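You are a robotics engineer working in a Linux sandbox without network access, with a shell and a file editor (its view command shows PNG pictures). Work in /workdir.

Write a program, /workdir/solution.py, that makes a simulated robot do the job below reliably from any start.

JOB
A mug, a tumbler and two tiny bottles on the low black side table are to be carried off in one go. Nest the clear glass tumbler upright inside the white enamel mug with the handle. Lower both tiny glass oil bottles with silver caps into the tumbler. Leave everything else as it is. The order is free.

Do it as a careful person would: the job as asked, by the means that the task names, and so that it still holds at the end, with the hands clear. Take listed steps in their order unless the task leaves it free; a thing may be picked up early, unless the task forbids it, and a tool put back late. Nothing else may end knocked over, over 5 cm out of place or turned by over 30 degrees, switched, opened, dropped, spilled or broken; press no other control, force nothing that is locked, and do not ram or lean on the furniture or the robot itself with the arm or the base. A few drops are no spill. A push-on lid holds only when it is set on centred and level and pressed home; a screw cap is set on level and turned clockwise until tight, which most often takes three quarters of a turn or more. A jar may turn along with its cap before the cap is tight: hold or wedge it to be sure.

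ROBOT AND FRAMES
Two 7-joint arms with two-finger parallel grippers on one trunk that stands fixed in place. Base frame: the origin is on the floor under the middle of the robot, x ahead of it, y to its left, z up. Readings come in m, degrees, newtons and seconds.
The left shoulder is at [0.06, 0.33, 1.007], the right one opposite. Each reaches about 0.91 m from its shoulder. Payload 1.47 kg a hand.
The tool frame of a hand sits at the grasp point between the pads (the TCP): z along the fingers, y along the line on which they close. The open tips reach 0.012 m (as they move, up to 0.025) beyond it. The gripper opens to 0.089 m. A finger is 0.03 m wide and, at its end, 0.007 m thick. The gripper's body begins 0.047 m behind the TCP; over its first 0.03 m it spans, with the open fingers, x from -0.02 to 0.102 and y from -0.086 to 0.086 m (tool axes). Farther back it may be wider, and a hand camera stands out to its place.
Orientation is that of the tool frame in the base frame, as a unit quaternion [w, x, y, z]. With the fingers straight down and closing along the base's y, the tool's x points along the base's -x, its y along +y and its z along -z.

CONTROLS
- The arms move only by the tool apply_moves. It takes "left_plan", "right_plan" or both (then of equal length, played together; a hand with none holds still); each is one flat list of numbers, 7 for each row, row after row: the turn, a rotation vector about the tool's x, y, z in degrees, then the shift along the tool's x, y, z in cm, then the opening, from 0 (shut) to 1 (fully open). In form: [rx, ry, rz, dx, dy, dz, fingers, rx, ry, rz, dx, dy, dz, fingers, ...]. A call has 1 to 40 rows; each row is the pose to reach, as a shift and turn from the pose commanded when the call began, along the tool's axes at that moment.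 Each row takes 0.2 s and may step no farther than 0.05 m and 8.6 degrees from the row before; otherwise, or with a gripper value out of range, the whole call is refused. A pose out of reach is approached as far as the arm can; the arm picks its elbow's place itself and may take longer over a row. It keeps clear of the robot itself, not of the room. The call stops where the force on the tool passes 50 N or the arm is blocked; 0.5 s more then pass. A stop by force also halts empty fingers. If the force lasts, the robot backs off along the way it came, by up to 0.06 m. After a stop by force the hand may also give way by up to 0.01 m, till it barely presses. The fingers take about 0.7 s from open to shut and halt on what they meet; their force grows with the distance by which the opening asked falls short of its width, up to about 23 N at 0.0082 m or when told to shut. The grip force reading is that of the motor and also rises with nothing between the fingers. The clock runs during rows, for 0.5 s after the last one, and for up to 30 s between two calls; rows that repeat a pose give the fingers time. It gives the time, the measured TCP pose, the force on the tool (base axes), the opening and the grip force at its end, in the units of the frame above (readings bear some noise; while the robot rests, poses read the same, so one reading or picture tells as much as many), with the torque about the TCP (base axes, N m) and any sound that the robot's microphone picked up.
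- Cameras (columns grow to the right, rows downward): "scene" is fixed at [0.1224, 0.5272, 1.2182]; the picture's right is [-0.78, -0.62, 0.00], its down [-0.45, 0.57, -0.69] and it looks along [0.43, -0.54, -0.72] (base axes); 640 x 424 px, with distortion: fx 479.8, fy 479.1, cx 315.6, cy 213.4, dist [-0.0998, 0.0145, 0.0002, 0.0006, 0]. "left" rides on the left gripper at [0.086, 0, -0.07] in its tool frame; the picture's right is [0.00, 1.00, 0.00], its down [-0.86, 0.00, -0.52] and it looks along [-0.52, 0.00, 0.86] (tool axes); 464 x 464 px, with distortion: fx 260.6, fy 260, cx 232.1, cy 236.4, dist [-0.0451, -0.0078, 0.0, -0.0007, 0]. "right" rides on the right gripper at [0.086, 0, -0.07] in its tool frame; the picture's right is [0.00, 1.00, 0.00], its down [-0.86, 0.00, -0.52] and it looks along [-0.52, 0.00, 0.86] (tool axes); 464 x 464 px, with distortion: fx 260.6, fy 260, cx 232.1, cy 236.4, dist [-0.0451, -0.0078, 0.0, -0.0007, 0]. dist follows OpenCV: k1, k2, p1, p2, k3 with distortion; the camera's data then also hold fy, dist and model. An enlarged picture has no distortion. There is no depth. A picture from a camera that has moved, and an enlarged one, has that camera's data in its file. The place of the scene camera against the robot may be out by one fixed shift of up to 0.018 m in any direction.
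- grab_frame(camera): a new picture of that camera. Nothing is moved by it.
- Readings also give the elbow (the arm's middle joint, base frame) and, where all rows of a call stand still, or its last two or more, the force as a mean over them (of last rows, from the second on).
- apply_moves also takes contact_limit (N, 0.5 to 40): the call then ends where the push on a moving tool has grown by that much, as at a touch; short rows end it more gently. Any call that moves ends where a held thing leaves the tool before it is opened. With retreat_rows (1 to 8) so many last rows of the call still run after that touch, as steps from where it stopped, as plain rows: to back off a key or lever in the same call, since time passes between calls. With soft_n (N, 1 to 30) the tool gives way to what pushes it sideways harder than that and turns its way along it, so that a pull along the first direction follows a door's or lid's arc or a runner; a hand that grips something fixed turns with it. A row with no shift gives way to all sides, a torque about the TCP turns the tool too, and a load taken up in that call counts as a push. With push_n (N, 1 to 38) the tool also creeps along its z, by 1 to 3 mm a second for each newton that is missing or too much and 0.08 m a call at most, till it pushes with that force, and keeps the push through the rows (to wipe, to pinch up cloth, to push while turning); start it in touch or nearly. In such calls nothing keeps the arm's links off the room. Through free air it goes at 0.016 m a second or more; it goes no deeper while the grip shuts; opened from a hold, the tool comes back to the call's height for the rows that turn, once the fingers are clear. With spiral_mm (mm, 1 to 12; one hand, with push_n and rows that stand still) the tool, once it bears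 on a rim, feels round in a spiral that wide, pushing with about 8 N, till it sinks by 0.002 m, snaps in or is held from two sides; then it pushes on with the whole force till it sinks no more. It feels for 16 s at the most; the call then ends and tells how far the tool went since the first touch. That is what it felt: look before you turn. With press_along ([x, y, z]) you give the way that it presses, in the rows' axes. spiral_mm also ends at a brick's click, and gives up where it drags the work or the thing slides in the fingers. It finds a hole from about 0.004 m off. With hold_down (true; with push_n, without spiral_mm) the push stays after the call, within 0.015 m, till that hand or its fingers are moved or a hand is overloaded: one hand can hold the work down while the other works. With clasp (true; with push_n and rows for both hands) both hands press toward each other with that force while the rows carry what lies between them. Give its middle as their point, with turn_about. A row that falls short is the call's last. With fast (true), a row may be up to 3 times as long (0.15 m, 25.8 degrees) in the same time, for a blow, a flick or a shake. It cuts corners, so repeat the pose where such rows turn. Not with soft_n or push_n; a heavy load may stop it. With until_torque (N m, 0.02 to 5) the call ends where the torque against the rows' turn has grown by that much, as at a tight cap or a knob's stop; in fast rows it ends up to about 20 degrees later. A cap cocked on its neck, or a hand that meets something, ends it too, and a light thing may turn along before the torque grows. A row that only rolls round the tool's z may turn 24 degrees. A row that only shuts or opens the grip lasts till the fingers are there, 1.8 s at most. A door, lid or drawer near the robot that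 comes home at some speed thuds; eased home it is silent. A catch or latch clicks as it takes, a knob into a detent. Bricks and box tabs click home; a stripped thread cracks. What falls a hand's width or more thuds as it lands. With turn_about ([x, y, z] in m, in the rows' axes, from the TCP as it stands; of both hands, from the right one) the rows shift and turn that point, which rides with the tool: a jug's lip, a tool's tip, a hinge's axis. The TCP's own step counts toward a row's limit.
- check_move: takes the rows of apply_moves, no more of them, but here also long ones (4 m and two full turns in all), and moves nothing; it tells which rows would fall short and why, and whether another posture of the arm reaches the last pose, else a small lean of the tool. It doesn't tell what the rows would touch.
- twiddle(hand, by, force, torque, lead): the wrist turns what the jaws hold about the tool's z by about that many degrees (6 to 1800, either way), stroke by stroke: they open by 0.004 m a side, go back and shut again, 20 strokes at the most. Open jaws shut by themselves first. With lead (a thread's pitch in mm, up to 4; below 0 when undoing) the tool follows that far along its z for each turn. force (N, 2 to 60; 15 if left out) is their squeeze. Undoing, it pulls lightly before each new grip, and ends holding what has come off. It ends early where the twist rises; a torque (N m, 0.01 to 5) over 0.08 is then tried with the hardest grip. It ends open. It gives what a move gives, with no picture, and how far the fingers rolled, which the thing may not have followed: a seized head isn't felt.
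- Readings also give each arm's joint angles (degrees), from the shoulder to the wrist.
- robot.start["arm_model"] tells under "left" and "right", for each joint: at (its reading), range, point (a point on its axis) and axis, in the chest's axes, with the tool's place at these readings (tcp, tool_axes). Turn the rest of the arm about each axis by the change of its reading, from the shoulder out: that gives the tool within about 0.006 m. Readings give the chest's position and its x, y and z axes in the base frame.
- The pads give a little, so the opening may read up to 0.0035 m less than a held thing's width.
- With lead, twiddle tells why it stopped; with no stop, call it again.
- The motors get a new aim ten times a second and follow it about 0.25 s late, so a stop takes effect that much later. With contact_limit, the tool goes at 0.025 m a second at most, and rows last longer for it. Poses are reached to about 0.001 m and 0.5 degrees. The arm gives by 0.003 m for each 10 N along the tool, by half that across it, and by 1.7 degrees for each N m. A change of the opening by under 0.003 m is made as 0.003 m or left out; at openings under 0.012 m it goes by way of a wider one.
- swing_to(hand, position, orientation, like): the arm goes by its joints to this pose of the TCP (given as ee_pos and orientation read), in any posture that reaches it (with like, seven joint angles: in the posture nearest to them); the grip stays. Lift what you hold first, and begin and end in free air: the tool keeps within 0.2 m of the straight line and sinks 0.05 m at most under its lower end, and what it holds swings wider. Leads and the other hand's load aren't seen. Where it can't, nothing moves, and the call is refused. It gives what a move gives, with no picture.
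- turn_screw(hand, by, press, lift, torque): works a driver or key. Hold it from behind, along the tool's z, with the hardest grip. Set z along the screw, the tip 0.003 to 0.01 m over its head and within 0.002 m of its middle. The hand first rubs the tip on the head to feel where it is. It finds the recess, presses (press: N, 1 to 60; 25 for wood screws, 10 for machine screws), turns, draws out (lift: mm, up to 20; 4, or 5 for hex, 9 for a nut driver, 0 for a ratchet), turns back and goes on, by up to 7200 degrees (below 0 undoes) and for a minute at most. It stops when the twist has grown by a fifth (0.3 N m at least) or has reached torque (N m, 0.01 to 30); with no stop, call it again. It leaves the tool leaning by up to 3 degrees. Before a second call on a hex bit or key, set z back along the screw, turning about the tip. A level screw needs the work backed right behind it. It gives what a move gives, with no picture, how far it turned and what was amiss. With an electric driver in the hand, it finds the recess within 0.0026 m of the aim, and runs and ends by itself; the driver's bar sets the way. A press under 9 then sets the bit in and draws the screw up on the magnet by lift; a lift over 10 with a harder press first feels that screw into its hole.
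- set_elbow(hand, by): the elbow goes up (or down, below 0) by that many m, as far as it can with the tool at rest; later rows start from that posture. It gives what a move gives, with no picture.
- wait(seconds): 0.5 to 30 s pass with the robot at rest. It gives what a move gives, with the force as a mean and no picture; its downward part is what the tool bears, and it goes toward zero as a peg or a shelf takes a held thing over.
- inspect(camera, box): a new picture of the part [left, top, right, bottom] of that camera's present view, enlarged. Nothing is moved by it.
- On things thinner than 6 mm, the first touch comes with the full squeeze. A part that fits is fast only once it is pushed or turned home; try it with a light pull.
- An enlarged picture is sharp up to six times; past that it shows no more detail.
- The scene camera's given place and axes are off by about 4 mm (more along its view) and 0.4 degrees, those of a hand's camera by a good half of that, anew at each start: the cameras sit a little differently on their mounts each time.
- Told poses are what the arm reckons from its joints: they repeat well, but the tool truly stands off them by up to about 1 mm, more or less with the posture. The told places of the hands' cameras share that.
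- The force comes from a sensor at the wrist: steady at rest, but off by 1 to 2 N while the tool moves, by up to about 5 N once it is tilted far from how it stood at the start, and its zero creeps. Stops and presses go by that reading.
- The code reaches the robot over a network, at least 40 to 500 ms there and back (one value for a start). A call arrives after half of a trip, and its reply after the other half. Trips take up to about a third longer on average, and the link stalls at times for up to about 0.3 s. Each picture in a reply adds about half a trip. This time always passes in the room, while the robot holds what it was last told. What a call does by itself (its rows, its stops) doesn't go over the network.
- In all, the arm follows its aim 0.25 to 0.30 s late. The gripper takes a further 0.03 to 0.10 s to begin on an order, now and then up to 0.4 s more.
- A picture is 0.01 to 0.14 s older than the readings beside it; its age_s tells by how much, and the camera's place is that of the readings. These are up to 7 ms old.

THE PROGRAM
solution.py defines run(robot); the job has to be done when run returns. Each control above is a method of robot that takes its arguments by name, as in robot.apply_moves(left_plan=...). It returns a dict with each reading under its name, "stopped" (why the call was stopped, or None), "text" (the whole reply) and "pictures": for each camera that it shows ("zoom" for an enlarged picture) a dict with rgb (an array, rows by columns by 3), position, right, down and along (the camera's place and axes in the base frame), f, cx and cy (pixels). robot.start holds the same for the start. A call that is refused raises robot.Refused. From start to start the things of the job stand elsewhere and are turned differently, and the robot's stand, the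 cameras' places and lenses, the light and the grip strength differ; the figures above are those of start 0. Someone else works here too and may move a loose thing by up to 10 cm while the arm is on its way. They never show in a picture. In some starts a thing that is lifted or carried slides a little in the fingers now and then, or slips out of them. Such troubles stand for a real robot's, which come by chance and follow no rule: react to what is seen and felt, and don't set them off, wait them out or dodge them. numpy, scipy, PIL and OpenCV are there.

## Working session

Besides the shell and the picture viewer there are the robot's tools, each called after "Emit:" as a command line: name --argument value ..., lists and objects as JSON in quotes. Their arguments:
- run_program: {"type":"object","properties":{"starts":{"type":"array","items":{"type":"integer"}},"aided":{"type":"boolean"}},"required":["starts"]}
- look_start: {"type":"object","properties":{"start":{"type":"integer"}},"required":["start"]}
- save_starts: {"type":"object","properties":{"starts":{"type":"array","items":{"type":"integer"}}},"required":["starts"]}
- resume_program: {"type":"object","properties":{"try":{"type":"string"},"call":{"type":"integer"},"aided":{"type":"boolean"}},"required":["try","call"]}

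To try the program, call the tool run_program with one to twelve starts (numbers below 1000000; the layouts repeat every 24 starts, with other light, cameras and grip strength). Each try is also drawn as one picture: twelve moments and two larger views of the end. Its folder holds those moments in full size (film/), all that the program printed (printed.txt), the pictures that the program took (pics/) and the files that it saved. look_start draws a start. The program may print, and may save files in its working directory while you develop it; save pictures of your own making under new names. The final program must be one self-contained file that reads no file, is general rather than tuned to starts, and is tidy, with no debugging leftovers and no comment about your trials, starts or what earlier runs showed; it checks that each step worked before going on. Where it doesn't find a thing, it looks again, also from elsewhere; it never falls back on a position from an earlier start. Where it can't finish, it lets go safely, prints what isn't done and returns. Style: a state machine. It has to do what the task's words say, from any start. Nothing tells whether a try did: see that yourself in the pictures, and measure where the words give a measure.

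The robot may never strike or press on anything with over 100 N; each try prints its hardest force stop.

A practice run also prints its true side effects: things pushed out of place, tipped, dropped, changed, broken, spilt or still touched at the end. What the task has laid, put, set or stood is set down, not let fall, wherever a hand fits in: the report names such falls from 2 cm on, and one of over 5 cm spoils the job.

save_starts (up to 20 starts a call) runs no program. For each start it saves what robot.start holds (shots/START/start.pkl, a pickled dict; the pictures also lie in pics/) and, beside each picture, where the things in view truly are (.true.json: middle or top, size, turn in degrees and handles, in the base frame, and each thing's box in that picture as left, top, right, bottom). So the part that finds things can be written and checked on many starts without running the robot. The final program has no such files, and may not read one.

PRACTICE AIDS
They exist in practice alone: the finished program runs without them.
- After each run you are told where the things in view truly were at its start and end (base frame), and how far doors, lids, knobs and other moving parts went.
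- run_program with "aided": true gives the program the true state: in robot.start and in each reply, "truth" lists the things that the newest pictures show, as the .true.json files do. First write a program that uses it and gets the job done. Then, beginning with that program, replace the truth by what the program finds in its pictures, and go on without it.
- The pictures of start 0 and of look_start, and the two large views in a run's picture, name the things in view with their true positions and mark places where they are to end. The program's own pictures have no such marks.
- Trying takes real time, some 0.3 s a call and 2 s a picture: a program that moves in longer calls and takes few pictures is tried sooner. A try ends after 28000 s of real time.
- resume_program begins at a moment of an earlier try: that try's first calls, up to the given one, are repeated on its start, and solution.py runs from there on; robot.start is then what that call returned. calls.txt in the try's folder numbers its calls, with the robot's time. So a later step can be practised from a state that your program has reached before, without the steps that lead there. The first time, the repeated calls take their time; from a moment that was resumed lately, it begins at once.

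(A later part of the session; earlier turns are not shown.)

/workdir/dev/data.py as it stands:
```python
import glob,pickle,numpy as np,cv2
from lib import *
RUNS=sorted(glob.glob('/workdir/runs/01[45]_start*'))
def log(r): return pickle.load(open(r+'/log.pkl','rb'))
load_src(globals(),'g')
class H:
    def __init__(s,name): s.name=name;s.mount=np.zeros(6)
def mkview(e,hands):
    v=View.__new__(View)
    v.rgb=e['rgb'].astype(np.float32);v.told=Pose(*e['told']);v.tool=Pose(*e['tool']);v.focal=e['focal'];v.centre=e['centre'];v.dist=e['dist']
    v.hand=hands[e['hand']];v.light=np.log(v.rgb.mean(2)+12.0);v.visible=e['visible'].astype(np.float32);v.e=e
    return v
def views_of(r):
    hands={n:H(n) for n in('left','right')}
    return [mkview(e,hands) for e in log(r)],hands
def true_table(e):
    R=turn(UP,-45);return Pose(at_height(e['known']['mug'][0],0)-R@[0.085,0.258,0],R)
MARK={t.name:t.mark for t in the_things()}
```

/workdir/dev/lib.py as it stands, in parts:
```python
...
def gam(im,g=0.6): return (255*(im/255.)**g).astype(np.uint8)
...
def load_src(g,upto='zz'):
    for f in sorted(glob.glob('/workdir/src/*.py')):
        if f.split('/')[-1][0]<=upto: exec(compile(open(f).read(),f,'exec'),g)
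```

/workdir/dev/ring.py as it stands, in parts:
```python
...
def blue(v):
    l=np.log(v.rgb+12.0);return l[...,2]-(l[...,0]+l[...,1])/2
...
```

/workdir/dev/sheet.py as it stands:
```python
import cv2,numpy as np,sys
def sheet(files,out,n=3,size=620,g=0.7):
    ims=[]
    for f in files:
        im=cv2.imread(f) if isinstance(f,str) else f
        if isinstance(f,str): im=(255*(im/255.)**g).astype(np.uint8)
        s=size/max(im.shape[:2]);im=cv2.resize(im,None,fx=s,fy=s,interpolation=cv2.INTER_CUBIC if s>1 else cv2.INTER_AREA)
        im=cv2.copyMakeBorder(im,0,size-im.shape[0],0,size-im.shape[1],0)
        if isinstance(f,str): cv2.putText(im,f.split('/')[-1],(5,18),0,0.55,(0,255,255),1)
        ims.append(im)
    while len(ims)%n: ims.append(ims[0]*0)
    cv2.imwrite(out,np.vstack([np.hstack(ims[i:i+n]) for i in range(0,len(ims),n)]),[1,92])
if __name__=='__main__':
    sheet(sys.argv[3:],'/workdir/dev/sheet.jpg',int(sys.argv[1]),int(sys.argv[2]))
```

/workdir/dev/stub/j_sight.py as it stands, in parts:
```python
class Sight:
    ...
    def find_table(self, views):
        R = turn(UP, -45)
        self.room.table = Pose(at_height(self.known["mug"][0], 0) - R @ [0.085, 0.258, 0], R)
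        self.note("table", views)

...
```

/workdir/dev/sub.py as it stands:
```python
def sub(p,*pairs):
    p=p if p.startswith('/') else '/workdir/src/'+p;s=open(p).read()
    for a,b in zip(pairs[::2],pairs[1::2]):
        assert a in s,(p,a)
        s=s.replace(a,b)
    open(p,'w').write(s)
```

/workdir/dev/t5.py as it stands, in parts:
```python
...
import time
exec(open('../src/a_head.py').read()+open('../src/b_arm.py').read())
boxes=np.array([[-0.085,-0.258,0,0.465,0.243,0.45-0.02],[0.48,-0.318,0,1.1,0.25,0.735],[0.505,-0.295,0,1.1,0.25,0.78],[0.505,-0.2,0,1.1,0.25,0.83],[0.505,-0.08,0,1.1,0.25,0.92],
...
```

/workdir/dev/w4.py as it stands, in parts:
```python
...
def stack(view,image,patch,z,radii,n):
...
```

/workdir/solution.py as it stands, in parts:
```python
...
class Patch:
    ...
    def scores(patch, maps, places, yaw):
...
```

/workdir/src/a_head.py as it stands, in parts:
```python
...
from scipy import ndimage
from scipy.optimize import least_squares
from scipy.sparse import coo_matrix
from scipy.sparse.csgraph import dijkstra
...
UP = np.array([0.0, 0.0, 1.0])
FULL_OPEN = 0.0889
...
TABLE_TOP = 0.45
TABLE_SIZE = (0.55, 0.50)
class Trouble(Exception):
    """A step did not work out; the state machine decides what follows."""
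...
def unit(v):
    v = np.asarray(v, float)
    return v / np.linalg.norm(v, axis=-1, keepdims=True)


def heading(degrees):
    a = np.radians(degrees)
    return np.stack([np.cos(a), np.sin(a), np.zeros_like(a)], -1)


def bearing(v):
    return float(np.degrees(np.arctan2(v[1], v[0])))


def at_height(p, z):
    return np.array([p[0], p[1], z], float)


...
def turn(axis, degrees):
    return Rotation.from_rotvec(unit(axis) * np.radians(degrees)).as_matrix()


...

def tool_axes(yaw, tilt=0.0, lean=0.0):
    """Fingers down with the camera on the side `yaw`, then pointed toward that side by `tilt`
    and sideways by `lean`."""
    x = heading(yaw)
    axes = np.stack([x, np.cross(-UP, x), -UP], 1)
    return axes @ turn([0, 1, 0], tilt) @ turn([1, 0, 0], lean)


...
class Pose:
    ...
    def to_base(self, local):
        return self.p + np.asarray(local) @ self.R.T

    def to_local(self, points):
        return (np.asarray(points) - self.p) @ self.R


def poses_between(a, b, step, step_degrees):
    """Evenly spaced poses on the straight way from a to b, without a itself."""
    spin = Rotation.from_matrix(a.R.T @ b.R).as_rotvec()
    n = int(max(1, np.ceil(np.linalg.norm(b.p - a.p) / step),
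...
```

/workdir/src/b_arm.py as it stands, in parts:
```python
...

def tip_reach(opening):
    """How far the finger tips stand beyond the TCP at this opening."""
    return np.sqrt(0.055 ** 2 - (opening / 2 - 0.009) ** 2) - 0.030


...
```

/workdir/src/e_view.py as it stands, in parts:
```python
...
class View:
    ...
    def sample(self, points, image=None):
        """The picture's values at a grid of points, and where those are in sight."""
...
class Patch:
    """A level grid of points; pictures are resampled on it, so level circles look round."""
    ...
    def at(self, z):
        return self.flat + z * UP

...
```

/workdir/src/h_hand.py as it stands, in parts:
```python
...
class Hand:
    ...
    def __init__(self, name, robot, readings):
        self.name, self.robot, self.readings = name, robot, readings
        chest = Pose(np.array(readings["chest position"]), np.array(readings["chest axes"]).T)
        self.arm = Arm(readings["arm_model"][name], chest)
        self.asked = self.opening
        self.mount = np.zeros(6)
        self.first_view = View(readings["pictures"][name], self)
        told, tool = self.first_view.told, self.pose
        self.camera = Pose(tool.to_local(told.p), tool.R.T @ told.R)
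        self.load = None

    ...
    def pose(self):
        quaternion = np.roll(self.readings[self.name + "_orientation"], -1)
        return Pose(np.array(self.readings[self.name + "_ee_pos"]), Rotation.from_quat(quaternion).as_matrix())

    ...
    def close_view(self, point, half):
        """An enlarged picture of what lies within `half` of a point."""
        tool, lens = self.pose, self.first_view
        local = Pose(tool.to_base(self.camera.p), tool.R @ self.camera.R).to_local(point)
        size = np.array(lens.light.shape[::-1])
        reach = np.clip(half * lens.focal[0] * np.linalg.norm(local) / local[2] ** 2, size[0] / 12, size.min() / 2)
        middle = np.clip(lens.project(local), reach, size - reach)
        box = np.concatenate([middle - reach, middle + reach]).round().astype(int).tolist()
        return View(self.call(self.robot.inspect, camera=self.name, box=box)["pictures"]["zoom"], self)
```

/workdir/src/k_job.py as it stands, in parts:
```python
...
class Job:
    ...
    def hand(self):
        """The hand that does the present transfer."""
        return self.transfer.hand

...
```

```bash
cd /workdir/dev; cat > t7.py <<'EOF'
from data import *
import time
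for r in RUNS:
    V,hands=views_of(r);t=time.time()
    T,s=find_table(V[:4]);G=true_table(V[9].e)
    print(r[-7:],(1000*G.to_local(T.p)[:2]).round(1),round(bearing(T.R[:,0])+45,2),round(s,2),round(time.time()-t,1))
from sheet import sheet
ims=[]
for r in RUNS[1::2]:
    V,hands=views_of(r);G=true_table(V[9].e);P=Patch(G,(-0.15,-0.15),(0.7,0.7),0.0027)
    for v in V[:4]:
        im,seen=v.sample(P.at(0.45),v.rgb);im=gam(np.clip(im,0,255)[...,::-1],0.7).copy();im[~seen]//=3
        cv2.rectangle(im,(55,55),(int(.7/.0027),int(.65/.0027)),(0,0,255),1);ims.append(im[::-1])
sheet(ims,'sheet.jpg',8,240)
EOF
python3 t7.py
```

```text
_start0 [226.1   4.2] -9.2 1.46 2.0
start21 [254.4   2.2] -4.4 1.11 1.7
_start3 [173.4   1.4] 7.0 1.0 1.7
_start9 [121.1   6.2] -0.7 1.1 1.6
start10 [227.7   4.9] -9.1 1.12 1.7
start11 [10.1 -1.5] 0.1 1.27 1.6
start14 [-3.6  1.9] -1.0 1.32 1.5
start19 [289.6 502.1] -78.4 0.97 1.6
_start2 [203.4   4. ] -9.0 1.4 1.6
start23 [-0.3  1.5] -0.1 1.24 1.7
_start4 [201.2  16.3] -10.6 1.18 1.7
_start6 [-5.1  5.7] -0.8 1.28 1.7
```

View /workdir/dev/sheet.jpg

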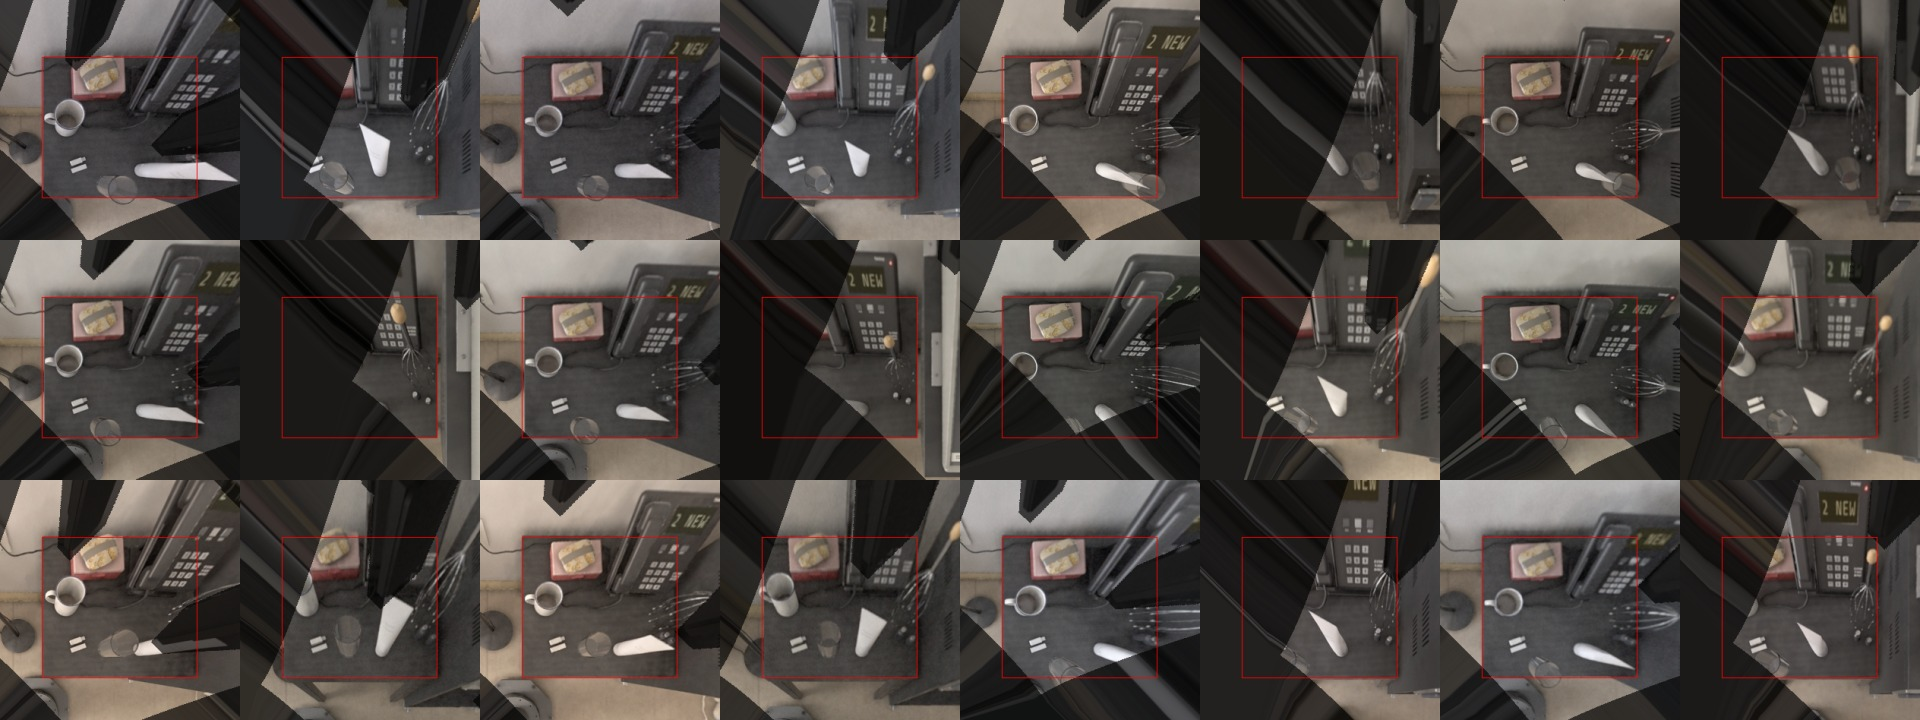

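```bash
cd /workdir/src; cat > e_view.py <<'EOF'
# ---------------------------------------------------------------- pictures

class View:
    """One picture from a hand's camera, with the pose that the tool had."""

    def __init__(self, picture, hand):
        self.rgb = np.asarray(picture["rgb"], np.float32)
        self.focal = np.array([picture["f"], picture.get("fy", picture["f"])])
        self.centre = np.array([picture["cx"], picture["cy"]])
        self.dist = np.array(picture.get("dist", np.zeros(5)), float)
        self.hand, self.tool = hand, hand.pose
        self.light = np.log(self.rgb.mean(2) + 12.0)
        self.visible = self._not_behind_gripper()

    @property
    def camera(self):
        return self.tool.carrying(self.hand.camera)

    def pixels(self, points):
        return self.project(self.camera.to_local(points))

    def project(self, local):
        depth = np.maximum(local[..., 2], 1e-3)
        x, y = local[..., 0] / depth, local[..., 1] / depth
        k1, k2, p1, p2, _ = self.dist
        r = np.minimum(x * x + y * y, 2.5)
        gain = 1 + k1 * r + k2 * r * r
        bent = [x * gain + 2 * p1 * x * y + p2 * (r + 2 * x * x),
                y * gain + p1 * (r + 2 * y * y) + 2 * p2 * x * y]
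        return np.stack(bent, -1) * self.focal + self.centre

    def _not_behind_gripper(self):
        mask = np.ones(self.light.shape, np.uint8)
        tip, half = tip_reach(self.hand.opening) + 0.002, self.hand.opening / 2
        parts = [[(x, y, z) for x in (-0.024, 0.026) for y in (-0.06, 0.06) for z in (-0.046, -0.08)]]
        finger = [(half - 0.002, tip), (half + 0.010, tip), (half + 0.012, tip - 0.035), (half - 0.002, tip - 0.06)]
        joint = [(half, tip - 0.036), (half + 0.018, tip - 0.036), (half + 0.042, tip - 0.066), (half, tip - 0.066)]
        parts += [[(x, side * y, z) for x in (-0.018, 0.018) for y, z in shape]
                  for shape in (finger, joint) for side in (-1, 1)]
        for part in parts:
            corners = np.clip(self.pixels(self.tool.to_base(part)), -4000, 4000).astype(np.int32)
            cv2.fillConvexPoly(mask, cv2.convexHull(corners), 0)
        return mask.astype(np.float32)

    def tint(self, *weights):
        """A weighted sum of the logarithms of red, green and blue."""
        return np.log(self.rgb + 12.0) @ np.float32(weights)

    def sample(self, image, points):
        """An image's values at a grid of points, and 1 or 0 for whether those are in sight."""
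        px = np.clip(self.pixels(points), -50, 5000)
        return read(image, px), np.float32(read(self.visible, px, cv2.BORDER_CONSTANT) > 0.99)

    def rings(self, image, patch, z, radii, count=48):
        """An image's values on circles round every cell of a patch at height z: for each radius an
        array (count, rows, columns), and lastly one that tells where the last circle is in sight."""
        values, seen = self.sample(image, patch.widened(max(radii)).at(z))
        values = cv2.GaussianBlur(values, (0, 0), 0.00025 / patch.cell)
        middle = (np.array(values.shape[::-1]) - 1) / 2
        steps = heading(np.arange(count) * 360 / count)[:, :2] / patch.cell

        def circle(layer, radius):
            return np.array([cv2.getRectSubPix(layer, patch.size, tuple(middle + radius * step)) for step in steps])

        return [circle(values, radius) for radius in radii] + [circle(seen, radii[-1])]


class Patch:
    """A level grid of points; pictures are resampled on it, so level circles look round."""

    def __init__(self, frame, low, high, cell):
        self.frame, self.low, self.high, self.cell = frame, np.array(low, float), np.array(high, float), cell
        u, v = np.meshgrid(*(np.arange(a, b + cell / 2, cell) for a, b in zip(low, high)))
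        self.flat = frame.to_base(np.stack([u, v, np.zeros_like(u)], -1))
        self.size = u.shape[::-1]

    @classmethod
    def around(cls, point, half, cell):
        return cls(Pose(at_height(point, 0), np.eye(3)), (-half, -half), (half, half), cell)

    def widened(self, by):
        by = (by // self.cell + 2) * self.cell
        return Patch(self.frame, self.low - by, self.high + by, self.cell)

    def at(self, z):
        return self.flat + z * UP

    def read(self, layer, points):
        """A map on this grid, read at a grid of points."""
        return read(layer, (self.frame.to_local(points)[..., :2] - self.low) / self.cell)

    def best(self, scores, z):
        """The highest value of a map on this grid, and its point at height z."""
        cell = np.unravel_index(scores.argmax(), scores.shape)
        return float(scores[cell]), self.flat[cell] + z * UP


def read(image, pixels, border=cv2.BORDER_REPLICATE):
    return cv2.remap(np.float32(image), np.float32(pixels), None, cv2.INTER_LINEAR, borderMode=border)


def squash(value, knee):
    """Limit a contrast to between -1 and 1, so that a few strong edges cannot outvote a whole shape."""
    return value / (np.abs(value) + knee)


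def calibrate(hand, views):
    """Correct the camera's place on the hand so that the open fingers lie where its pictures show them."""
    lens = views[0]
    ends = np.concatenate([(FINGER_EDGES + [0, FULL_OPEN / 2, 0]) * [1, side, 1] for side in (1, -1)])
    ends[len(FINGER_EDGES):] = ends[len(FINGER_EDGES):, ::-1].copy()
    points = hand.camera.to_local(np.linspace(ends[:, 0], ends[:, 1], 9))
    along = unit(lens.project(points[-1]) - lens.project(points[0]))
    smooth = cv2.GaussianBlur(np.mean([view.rgb.mean(2) for view in views], 0), (0, 0), 1.0)
    outward = np.tile(along[:, ::-1] * [-1, 1], (len(points), 1))
    cube = np.array(list(itertools.product(np.linspace(-1, 1, 21), repeat=3))) * [1, 1, 1.6]
    shift = np.zeros(3)
    for span in (0.008, 0.0012, 0.0003):
        shifts = shift + span * cube
        px = lens.project(points.reshape(-1, 3) - shifts[:, None])
        fit = squash(read(smooth, px + outward) - read(smooth, px - outward), 30).mean(1)
        shift = shifts[fit.argmax()]
    if fit.max() < 0.12:
        raise Trouble(f"the {hand.name} camera does not make out its fingers")
    hand.camera = Pose(hand.camera.to_base(shift), hand.camera.R)


EOF
cat > f_table.py <<'EOF'
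# ---------------------------------------------------------------- finding the table

def table_lightness(views, patch):
    """How much lighter than the dark table top each cell looks, on average over the views that see it."""
    total, count = 0.0, 1e-3
    for view in views:
        light, seen = view.sample(view.light, patch.at(TABLE_TOP))
        if seen.any():
            total = total + seen * np.clip(np.exp(light - np.percentile(light[seen > 0], 20)) - 1, 0, 1.5)
            count = count + seen
    return total / count, count > 0.5


def fit_table(views, guess, spans, twists):
    """The frame of the table (origin under its front left corner, x along its front) that best sets a
    dark top against lighter ground. The search round `guess` narrows with each span and twist."""
    width, depth = TABLE_SIZE
    share = np.linspace(0.03, 0.97, 20)[:, None]
    edges = np.array([share * [0.7 * width, 0, 0], share * [0, depth, 0], share * [0.4 * width, 0, 0] + [0, depth, 0]])
    outward = np.array([[0, -1, 0], [-1, 0, 0], [0, 1, 0]])[:, None]
    top = np.array([(x, y, 0) for x in np.linspace(0.03, width - 0.03, 8) for y in np.linspace(0.03, 0.22, 4)])
    for span, twist in zip(spans, twists):
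        step = span / 24
        patch = Patch(guess, (-span - 0.4 * np.sin(np.radians(twist)) - 0.05,) * 2, (0.75 + span,) * 2, max(step / 2, 0.0015))
        lightness, seen = table_lightness(views, patch)
        lightness = cv2.GaussianBlur(lightness, (0, 0), 1.5)
        places = Patch(guess, (-span, -span), (span, span), step).flat.reshape(-1, 1, 3)
        best = (-np.inf, None)
        for yaw in twist * np.linspace(-1, 1, 25):
            R = turn(UP, yaw) @ guess.R
            inner, outer = (places + (edges + way * 2 * patch.cell * outward).reshape(-1, 3) @ R.T for way in (-1, 1))
            steps = (patch.read(lightness, outer) - patch.read(lightness, inner)) * patch.read(seen, inner)
            steps = squash(steps, 0.5).reshape(len(places), len(edges), -1).mean(2)
            fit = steps[:, :2].min(1) + steps.mean(1) - 0.5 * patch.read(lightness, places + top @ R.T).mean(1)
            best = max(best, (fit.max(), Pose(places[fit.argmax(), 0], R)), key=lambda pair: pair[0])
        fit, guess = best
    return guess, fit


EOF
cd ../dev; cat > /tmp/e.py <<'EOF'
from sub import sub
sub('a_head.py','''    def to_local(self, points):
        return (np.asarray(points) - self.p) @ self.R
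''','''    def to_local(self, points):
        return (np.asarray(points) - self.p) @ self.R

    def carrying(self, local):
        """The pose of something that rides on this frame."""
        return Pose(self.to_base(local.p), self.R @ local.R)
''','''def tool_axes(yaw, tilt=0.0, lean=0.0):
    """Fingers down with the camera on the side `yaw`, then pointed toward that side by `tilt`
    and sideways by `lean`."""''','''def tool_axes(yaw, tilt=0.0):
    """Fingers down with the camera on the side `yaw`, then pointed toward that side by `tilt`."""''',
' @ turn([0, 1, 0], tilt) @ turn([1, 0, 0], lean)',' @ turn([0, 1, 0], tilt)','from scipy.optimize import least_squares\n','')
sub('b_arm.py','''def tip_reach(opening):''','''# Edges (from, to) of an open finger's outline as its camera sees it; y counts from the pad's face.
FINGER_EDGES = np.array([[(0.0124, 0.0109, -0.0213), (0.0124, 0.0109, -0.0083)],
                         [(0.0124, 0.0062, 0.0137), (0.0124, 0.0025, 0.0137)],
                         [(0.0092, 0.0, 0.0104), (-0.0108, 0.0, 0.0104)],
                         [(-0.0140, 0.0, 0.0064), (-0.0140, 0.0, -0.0216)]])


def tip_reach(opening):''')
sub('h_hand.py','''        self.mount = np.zeros(6)
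        self.first_view = View(readings["pictures"][name], self)
        told, tool = self.first_view.told, self.pose
        self.camera = Pose(tool.to_local(told.p), tool.R.T @ told.R)
''','''        picture, tool = readings["pictures"][name], self.pose
        axes = Rotation.from_matrix(np.stack([picture[axis] for axis in ("right", "down", "along")], 1)).as_matrix()
        self.camera = Pose(tool.to_local(picture["position"]), tool.R.T @ axes)     # in the tool's frame
        self.first_view = View(picture, self)
''','''        tool, lens = self.pose, self.first_view
        local = Pose(tool.to_base(self.camera.p), tool.R @ self.camera.R).to_local(point)
''','''        lens, local = self.first_view, self.pose.carrying(self.camera).to_local(point)
''')
EOF
PYTHONPATH=. python3 /tmp/e.py
cat > data2.py <<'EOF'
import glob,pickle,numpy as np,cv2,time,sys
from lib import *
load_src(globals(),'j')
RUNS=sorted(glob.glob('/workdir/runs/01[45]_start*'))
class H:
    def __init__(s,name): s.name=name;s.load=None
def views_of(r):
    hands={n:H(n) for n in('left','right')};V=[]
    for e in pickle.load(open(r+'/log.pkl','rb')):
        v=View.__new__(View);h=hands[e['hand']]
        v.rgb=e['rgb'].astype(np.float32);v.tool=Pose(*e['tool']);v.focal=e['focal'];v.centre=e['centre'];v.dist=e['dist']
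        if not hasattr(h,'camera'): h.camera=Pose(v.tool.to_local(e['told'][0]),v.tool.R.T@e['told'][1])
        v.hand=h;v.light=np.log(v.rgb.mean(2)+12.0);v.visible=e['visible'].astype(np.float32);v.e=e;V.append(v)
    return V,hands
def calibrated(r):
    V,hands=views_of(r)
    for h in hands.values(): calibrate(h,[v for v in V[:10] if v.hand is h])
    return V,hands
def true_table(e):
    R=turn(UP,-45);return Pose(at_height(e['known']['mug'][0],0)-R@[0.085,0.258,0],R)
EOF
cat > t8.py <<'EOF'
from data2 import *
E=[]
for r in RUNS:
    V,hands=views_of(r);t=time.time();G=true_table(V[9].e)
    T,s=fit_table(V[:4],Pose(np.array([0.3,0.15,0]),turn(UP,-45)),(0.4,0.04),(45,5));t=time.time()-t
    o=f"{r[-7:]} {(1000*G.to_local(T.p)[:2]).round(1)} {bearing(T.R[:,0])+45:.2f} {s:.2f} {t:.1f}s"
    for h in hands.values(): calibrate(h,[v for v in V[:10] if v.hand is h])
    T,s=fit_table(V[:10],T,(0.012,),(1.5,));far=1000*(G.to_local(T.to_base([.55,.1,0]))-[.55,.1,0])[:2];E.append(far)
    print(o,'|',(1000*G.to_local(T.p)[:2]).round(1),round(bearing(T.R[:,0])+45,2),round(s,2),far.round(1),[(1000*(h.camera.p-[.086,0,-.07])).round(1) for h in hands.values()])
print(np.mean(E,0),np.std(E,0))
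EOF
python3 t8.py
```

```text
_start0 [ 3.1 -1.8] -0.00 0.76 1.0s | [-0.4  0.7] -0.0 0.73 [-0.4  0.7] [array([ 0.9,  3.2, -1.8]), array([-0.4,  1.8,  0.4])]
start21 [0.5 0.9] -0.42 0.59 0.7s | [ 1.  -0.1] -0.29 0.56 [ 1.5 -2.9] [array([ 0.4, -1.2, -2.5]), array([-3.6, -1.7,  2.1])]
_start3 [ 96.4 137.7] -25.00 0.11 0.7s | [102.1 143.9] -24.25 0.01 [ 94.6 -90.8] [array([-0.8, -1.2,  0.3]), array([-1.1,  4. ,  2.4])]
_start9 [145.5 307.7] -36.67 0.18 0.7s | [150.1 298. ] -37.67 0.1 [ 96.6 -58.9] [array([ 4.1,  0.7, -2.3]), array([ 3.7,  3.1, -2.6])]
start10 [167.4 241.2] -27.50 0.15 0.8s | [163.6 244.9] -28.25 0.13 [145.4 -27.4] [array([0.5, 1.9, 0.3]), array([-0.5, -1.5,  0. ])]
start11 [12.1 -2.5] 0.42 0.65 0.8s | [2.6 0.5] -0.21 0.51 [ 2.9 -1.5] [array([ 2.2,  4. , -3.3]), array([-0.5,  1.9, -1.7])]
start14 [ 0.1 -0.8] -0.42 0.41 0.7s | [1.6 0.2] -0.04 0.54 [ 1.7 -0.2] [array([0.2, 0.7, 4.3]), array([-3.6,  1.6, -0.3])]
start19 [116.7 255.7] -25.00 0.13 0.7s | [111.3 267.6] -26.5 0.07 [98.1 11.7] [array([-1.6,  0.5,  0.5]), array([-2.3, -1.7,  4.7])]
_start2 [-2.8 -4.1] -0.42 0.59 0.7s | [ 1.7 -3.2] 0.33 0.52 [1.1 0. ] [array([-2. ,  1.1, -0.6]), array([-0.7,  2.6, -2.5])]
start23 [2.2 0.9] 0.42 0.42 0.7s | [ 1.7 -2.1] 0.17 0.51 [ 1.4 -0.5] [array([ 2.1, -0.6, -4.7]), array([ 0.9,  1.3, -1.9])]
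_start4 [ 3.8 -2.9] 0.83 0.51 0.7s | [0.7 0.1] -0.17 0.47 [ 1.  -1.5] [array([-1.4, -2.3, -2.9]), array([ 2.3, -1.7,  0.8])]
_start6 [-6.  -0.5] -0.83 0.38 0.7s | [-0.5  1.9] -0.46 0.49 [ 0.3 -2.5] [array([-0. , -1. , -1.7]), array([-1.2,  0.3, -3.5])]
[ 37.02442404 -14.49150285] [52.14270977 29.0151985 ]
```

```bash
cd /workdir/src; ls -la; cat a_head.py b_arm.py c_room.py
```

```text
total 84
drwxr-xr-x 2 agent agent  4096 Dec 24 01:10 .
drwxr-xr-x 8 agent agent  4096 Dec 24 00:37 ..
-rw-r--r-- 1 agent agent  3304 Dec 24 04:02 a_head.py
-rw-r--r-- 1 agent agent  6142 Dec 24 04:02 b_arm.py
-rw-r--r-- 1 agent agent  5351 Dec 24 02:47 c_room.py
-rw-r--r-- 1 agent agent  6134 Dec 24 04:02 e_view.py
-rw-r--r-- 1 agent agent  2274 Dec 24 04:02 f_table.py
-rw-r--r-- 1 agent agent  5515 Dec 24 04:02 h_hand.py
-rw-r--r-- 1 agent agent  9612 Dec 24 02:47 i_plan.py
-rw-r--r-- 1 agent agent 22104 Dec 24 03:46 k_job.py
"""Nest the glass tumbler in the enamel mug and lower both tiny oil bottles into the tumbler.

The program is a state machine (class Job). It finds the table and the things on it in its
pictures, calibrates the hand cameras on those things, and plans each motion against a model
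of the arms and the room. A bottle that cannot be taken from above and brought to the tumbler
by one hand is first stood on a free spot of the table. Lengths are in metres.
"""
import itertools
from dataclasses import dataclass

import cv2
import numpy as np
from scipy import ndimage
from scipy.sparse import coo_matrix
from scipy.sparse.csgraph import dijkstra
from scipy.spatial.transform import Rotation

UP = np.array([0.0, 0.0, 1.0])
FULL_OPEN = 0.0889
MOST_STRETCH = 0.645    # from shoulder to wrist, a little short of the straight arm
LEAST_GAP = 0.002       # to other things, on slow straight moves
SWING_GAP = 0.02        # to other things, while an arm swings by its joints
LOOK_BACK = 0.05        # how far behind a grasp the hand takes its last look
SPINS = 105             # degrees by which a carried thing may be turned, either way

TABLE_TOP = 0.45
TABLE_SIZE = (0.55, 0.50)


class Trouble(Exception):
    """A step did not work out; the state machine decides what follows."""


# ---------------------------------------------------------------- geometry

def unit(v):
    v = np.asarray(v, float)
    return v / np.linalg.norm(v, axis=-1, keepdims=True)


def heading(degrees):
    a = np.radians(degrees)
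    return np.stack([np.cos(a), np.sin(a), np.zeros_like(a)], -1)


def bearing(v):
    return float(np.degrees(np.arctan2(v[1], v[0])))


def at_height(p, z):
    return np.array([p[0], p[1], z], float)


def flat_distance(a, b):
    return np.linalg.norm(np.asarray(a)[..., :2] - np.asarray(b)[..., :2], axis=-1)


def turn(axis, degrees):
    return Rotation.from_rotvec(unit(axis) * np.radians(degrees)).as_matrix()


def angle_between(a, b):
    return np.degrees(Rotation.from_matrix(a.T @ b).magnitude())


def tool_axes(yaw, tilt=0.0):
    """Fingers down with the camera on the side `yaw`, then pointed toward that side by `tilt`."""
    x = heading(yaw)
    axes = np.stack([x, np.cross(-UP, x), -UP], 1)
    return axes @ turn([0, 1, 0], tilt)


@dataclass
class Pose:
    p: np.ndarray
    R: np.ndarray

    def shifted(self, by):
        return Pose(self.p + by, self.R)

    def backed(self, by):
        """Drawn back along the fingers."""
        return Pose(self.p - by * self.R[:, 2], self.R)

    def to_base(self, local):
        return self.p + np.asarray(local) @ self.R.T

    def to_local(self, points):
        return (np.asarray(points) - self.p) @ self.R

    def carrying(self, local):
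        """The pose of something that rides on this frame."""
        return Pose(self.to_base(local.p), self.R @ local.R)


def poses_between(a, b, step, step_degrees):
    """Evenly spaced poses on the straight way from a to b, without a itself."""
    spin = Rotation.from_matrix(a.R.T @ b.R).as_rotvec()
    n = int(max(1, np.ceil(np.linalg.norm(b.p - a.p) / step),
                np.ceil(np.degrees(np.linalg.norm(spin)) / step_degrees)))
    return [Pose(a.p + (b.p - a.p) * k / n, a.R @ Rotation.from_rotvec(spin * k / n).as_matrix())
            for k in range(1, n + 1)]


# ---------------------------------------------------------------- the arms' shape and motion

# Edges (from, to) of an open finger's outline as its camera sees it; y counts from the pad's face.
FINGER_EDGES = np.array([[(0.0124, 0.0109, -0.0213), (0.0124, 0.0109, -0.0083)],
                         [(0.0124, 0.0062, 0.0137), (0.0124, 0.0025, 0.0137)],
                         [(0.0092, 0.0, 0.0104), (-0.0108, 0.0, 0.0104)],
                         [(-0.0140, 0.0, 0.0064), (-0.0140, 0.0, -0.0216)]])


def tip_reach(opening):
    """How far the finger tips stand beyond the TCP at this opening."""
    return np.sqrt(0.055 ** 2 - (opening / 2 - 0.009) ** 2) - 0.030


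def hand_spheres(opening):
    """Spheres (x, y, z, radius in the tool frame) that cover the gripper and its camera."""
    tip, half = tip_reach(opening), opening / 2
    swing = np.arcsin((half - 0.009) / 0.055) + np.radians(33)
    spheres = []
    for side in (-1, 1):
        for x in (-0.0105, 0.0, 0.0105):
            spheres += [(x, side * (half + 0.003 + back / 20), tip - back, 0.004 + back / 25)
                        for back in (0.004, 0.013, 0.023, 0.033)]
        spheres += [(x, side * (half + 0.011), tip - 0.046, 0.010) for x in (-0.008, 0.008)]
        spheres += [(0, side * (half + 0.026), tip - 0.061, 0.012),
                    (0, side * (0.035 + 0.044 * np.sin(swing)), -0.091 + 0.044 * np.cos(swing), 0.012)]
        spheres += [(0, side * 0.030, -0.068, 0.027), (0, side * 0.022, -0.100, 0.035),
                    (0, side * 0.012, -0.132, 0.040)]
    spheres += [(0, 0, -0.068, 0.027), (-0.040, 0, -0.105, 0.028), (0, -0.044, -0.165, 0.015),
                (0.088, 0, -0.076, 0.022), (0.066, 0, -0.094, 0.012), (0.048, 0, -0.108, 0.012),
                (0, 0, -0.170, 0.041), (0, 0, -0.205, 0.045), (0, 0, -0.245, 0.052)]
    return np.array(spheres)


class Arm:
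    """Kinematics of one arm for batches of joint angles (radians), in the base frame."""

    def __init__(self, model, chest):
        self.zero = np.radians(model["at"])
        self.low, self.high = np.radians(model["range"]).T
        self.points = chest.to_base(model["point"])
        self.axes = unit(np.array(model["axis"]) @ chest.R.T)
        self.tcp = chest.to_base(model["tcp"])
        self.tool = Rotation.from_matrix(chest.R @ np.array(model["tool_axes"]).T).as_matrix()
        self.cross = [np.cross(np.eye(3), axis) for axis in self.axes]
        self.shoulder = self.points[1]
        upper, elbow, wrist = self.points[2:5]
        fore = self.axes[4] * ((elbow - wrist) @ self.axes[4])
        links = [(1, self.shoulder + (upper - self.shoulder) * k, 0.080) for k in (0.0, 0.3, 0.6)]
        links += [(3, elbow + self.axes[3] * k, 0.085) for k in (-0.035, 0.035)]
        links += [(3, wrist + fore * k, 0.062) for k in (0.9, 0.7, 0.55)]
        links += [(4, wrist + fore * k, 0.070) for k in (0.38, 0.2)]
        links += [(4, wrist + self.axes[5] * k, 0.056) for k in (-0.035, 0.0, 0.035)]
        self.link_index = [link[0] for link in links]
        self.link_centres = np.array([link[1] for link in links])
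        self.link_radii = np.array([link[2] for link in links])

    def frames(self, q):
        """Rotation and shift of each link against the arm's reference posture."""
        R = np.broadcast_to(np.eye(3), (len(q), 3, 3))
        t = np.zeros((len(q), 3))
        out = []
        for j, K in enumerate(self.cross):
            a = (q[:, j] - self.zero[j])[:, None, None]
            joint = np.eye(3) + np.sin(a) * K + (1 - np.cos(a)) * (K @ K)
            turned = R @ joint
            t = t + R @ self.points[j] - turned @ self.points[j]
            R = turned
            out.append((R, t))
        return out

    def forward(self, q):
        R, t = self.frames(q)[-1]
        return R @ self.tcp + t, R @ self.tool

    def pose(self, q):
        p, R = self.forward(q[None])
        return Pose(p[0], R[0])

    def solve(self, p, R, q, held=None):
        """Joint angles near q for the tool poses p, R, and whether each pose is reached.
        The joint `held` keeps its angle."""
        q, margin = np.array(q, float), np.radians(4)
        reached, todo = np.zeros(len(q), bool), np.arange(len(q))
        for _ in range(24):
            frames = self.frames(q[todo])
            tcp = frames[-1][0] @ self.tcp + frames[-1][1]
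            spin = Rotation.from_matrix(R[todo] @ (frames[-1][0] @ self.tool).transpose(0, 2, 1)).as_rotvec()
            error = np.concatenate([p[todo] - tcp, 0.25 * spin], 1)
            size = np.linalg.norm(error, axis=1)
            axes = np.stack([F @ self.axes[j] * (j != held) for j, (F, _) in enumerate(frames)], 1)
            points = np.stack([F @ self.points[j] + t for j, (F, t) in enumerate(frames)], 1)
            J = np.concatenate([np.cross(axes, tcp[:, None] - points), 0.25 * axes], 2)
            damping = (1e-5 + 0.02 * size)[:, None, None] * np.eye(6)
            step = (J @ np.linalg.solve(J.transpose(0, 2, 1) @ J + damping, error[..., None]))[..., 0]
            step /= np.maximum(1, np.abs(step).max(1, keepdims=True) / 0.4)
            q[todo] = np.clip(q[todo] + step, self.low + margin, self.high - margin)
            reached[todo] = size < 5e-4
            todo = todo[size >= 5e-4]
            if not len(todo):
                break
        return q, reached & (self.stretch(q) < MOST_STRETCH)

    def stretch(self, q):
        """Distance from the shoulder to the wrist; it is largest with a straight elbow."""
        R, t = self.frames(q)[4]
        return np.linalg.norm(R @ self.points[4] + t - self.shoulder, axis=1)

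    def spheres(self, q, on_tool):
        """Centres (n, m, 3) and radii (m) of the links' spheres followed by those on the tool."""
        frames = self.frames(q)
        links = [frames[j][0] @ c + frames[j][1] for j, c in zip(self.link_index, self.link_centres)]
        R, t = frames[-1]
        tool = (self.tcp + on_tool[:, :3] @ self.tool.T) @ R.transpose(0, 2, 1) + t[:, None]
        return (np.concatenate([np.stack(links, 1), tool], 1),
                np.concatenate([self.link_radii, on_tool[:, 3]]))


# ---------------------------------------------------------------- the things and the room

NESTED_FOOT = 0.021     # the nested tumbler's foot over the table
GLASS_FLOOR = 0.011     # the tumbler's inner floor over its foot


@dataclass(eq=False)
class Thing:
    """A loose thing. `cover` lists upright cylinders (radius, height) that enclose it, `mark` is
    the level circle (radius, height) by which it is seen, and `foot` is where it was last seen."""
    name: str
    cover: tuple
    mark: tuple
    foot: np.ndarray = None

    @property
    def height(self):
        return max(height for _, height in self.cover)

    @property
    def top(self):
        """The middle of the mark."""
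        return self.foot + self.mark[1] * UP

    def within(self, vessel, slack):
        """Whether the foot is inside the vessel, no farther than `slack` from its axis."""
        return (self.foot is not None and vessel.foot is not None
                and flat_distance(self.foot, vessel.foot) < slack and self.foot[2] < vessel.top[2] - 0.03)

    def spheres(self, tool):
        """Spheres in the tool's frame that stand for the thing while it is held."""
        radius = self.cover[0][0]
        size = min(radius, 0.0125)
        round_it = heading(np.arange(0, 360, 45.0)) * (radius - size) if radius > size else np.zeros((1, 3))
        levels = np.linspace(size, self.height - size, 3)
        centres = (self.foot + round_it[:, None] + levels[:, None] * UP).reshape(-1, 3)
        return np.column_stack([tool.to_local(centres), np.full(len(centres), size)])


@dataclass(eq=False)
class Bottle(Thing):
    body_grip: float = 0.0     # the height at which slanted fingers take its body
    cap_grip: float = 0.0      # the height of the finger tips when they take its cap from above


def the_things():
    """The things of the job, then the two tall ones that stand in the way."""
    return (Thing("mug", ((0.046, 0.081), (0.078, 0.066)), (0.0435, 0.079)),
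            Thing("tumbler", ((0.041, 0.092),), (0.0387, 0.092)),
            Bottle("tall bottle", ((0.012, 0.040), (0.008, 0.050)), (0.0065, 0.050), None, 0.030, 0.039),
            Bottle("short bottle", ((0.012, 0.022), (0.008, 0.028)), (0.0065, 0.028), None, 0.020, 0.022),
            Thing("tube", ((0.026, 0.06), (0.030, 0.11), (0.033, 0.145), (0.036, 0.183)), (0.023, 0.03)),
            Thing("massager", ((0.048, 0.11), (0.035, 0.135), (0.018, 0.16), (0.012, 0.275)), (0.009, 0.258)))


# Boxes (low corner, high corner) that the arms keep out of, in the table's frame.
FURNITURE = np.array([
    [0.0, 0.0, 0.0, *TABLE_SIZE, TABLE_TOP - 0.012],   # the table, less the room that fingers need
    [0.562, -0.062, 0.0, 1.2, 0.5, 0.737],             # the rack to its right
    [0.588, -0.040, 0.0, 1.2, 0.5, 0.785],             # the mixer on the rack, in three steps
    [0.588, 0.058, 0.0, 1.2, 0.5, 0.835],
    [0.588, 0.178, 0.0, 1.2, 0.5, 0.925],
    [0.27, 0.275, 0.0, 0.51, 0.5, 0.56],               # the telephone, in two steps
    [0.27, 0.335, 0.0, 0.51, 0.5, 0.69],
    [0.09, 0.335, 0.0, 0.28, 0.5, 0.52],               # the case beside it
    [-0.206, 0.238, 0.0, -0.166, 0.278, 2.0],          # the pole of the floor lamp
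    [-2.0, 0.495, 0.0, 2.0, 1.0, 3.0],                 # the wall
])
# The same for the robot's own platform and the feet of its arms, in the base frame.
TRUNK = np.array([[-0.16, -0.48, 0.0, 0.16, 0.48, 0.74],
                  [-0.005, 0.265, 0.0, 0.125, 0.395, 0.88],
                  [-0.005, -0.395, 0.0, 0.125, -0.265, 0.88]])


def outside(*excess):
    """The signed distance to a shape from how far a point exceeds it along each of its axes."""
    return np.sqrt(sum(np.maximum(e, 0) ** 2 for e in excess)) + np.minimum(np.maximum.reduce(excess), 0)


class Room:
    """Distances to the furniture, which goes with the table, and to the loose things."""

    def __init__(self, table, things):
        self.table, self.things = table, things

    def distance(self, points, ignore=()):
        """A thing that has not been seen may stand anywhere on the table."""
        unseen = max((thing.height for thing in self.things if thing.foot is None), default=-TABLE_TOP)
        furniture = np.vstack([FURNITURE, [0, 0, 0, *TABLE_SIZE, TABLE_TOP + unseen]])
        nearest = np.full(points.shape[:-1], np.inf, np.float32)
        for boxes, seen in ((furniture, self.table.to_local(points)), (TRUNK, points)):
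            x, y, z = np.moveaxis(seen, -1, 0).astype(np.float32, order="C")
            for box in boxes.tolist():
                excess = [np.maximum(box[k] - c, c - box[k + 3]) for k, c in enumerate((x, y, z))]
                nearest = np.minimum(nearest, outside(*excess))
        for thing in self.things:
            if thing.foot is not None and thing not in ignore:
                across = flat_distance(points, thing.foot)
                for radius, height in thing.cover:
                    nearest = np.minimum(nearest, outside(across - radius, z - thing.foot[2] - height))
        return nearest

    def from_edge(self, points):
        """How far points lie inside the outline of the table."""
        local = self.table.to_local(points)[..., :2]
        return np.minimum(local, TABLE_SIZE - local).min(-1)

    def on_table(self, x, y):
        return self.table.to_base([x, y, TABLE_TOP])
```

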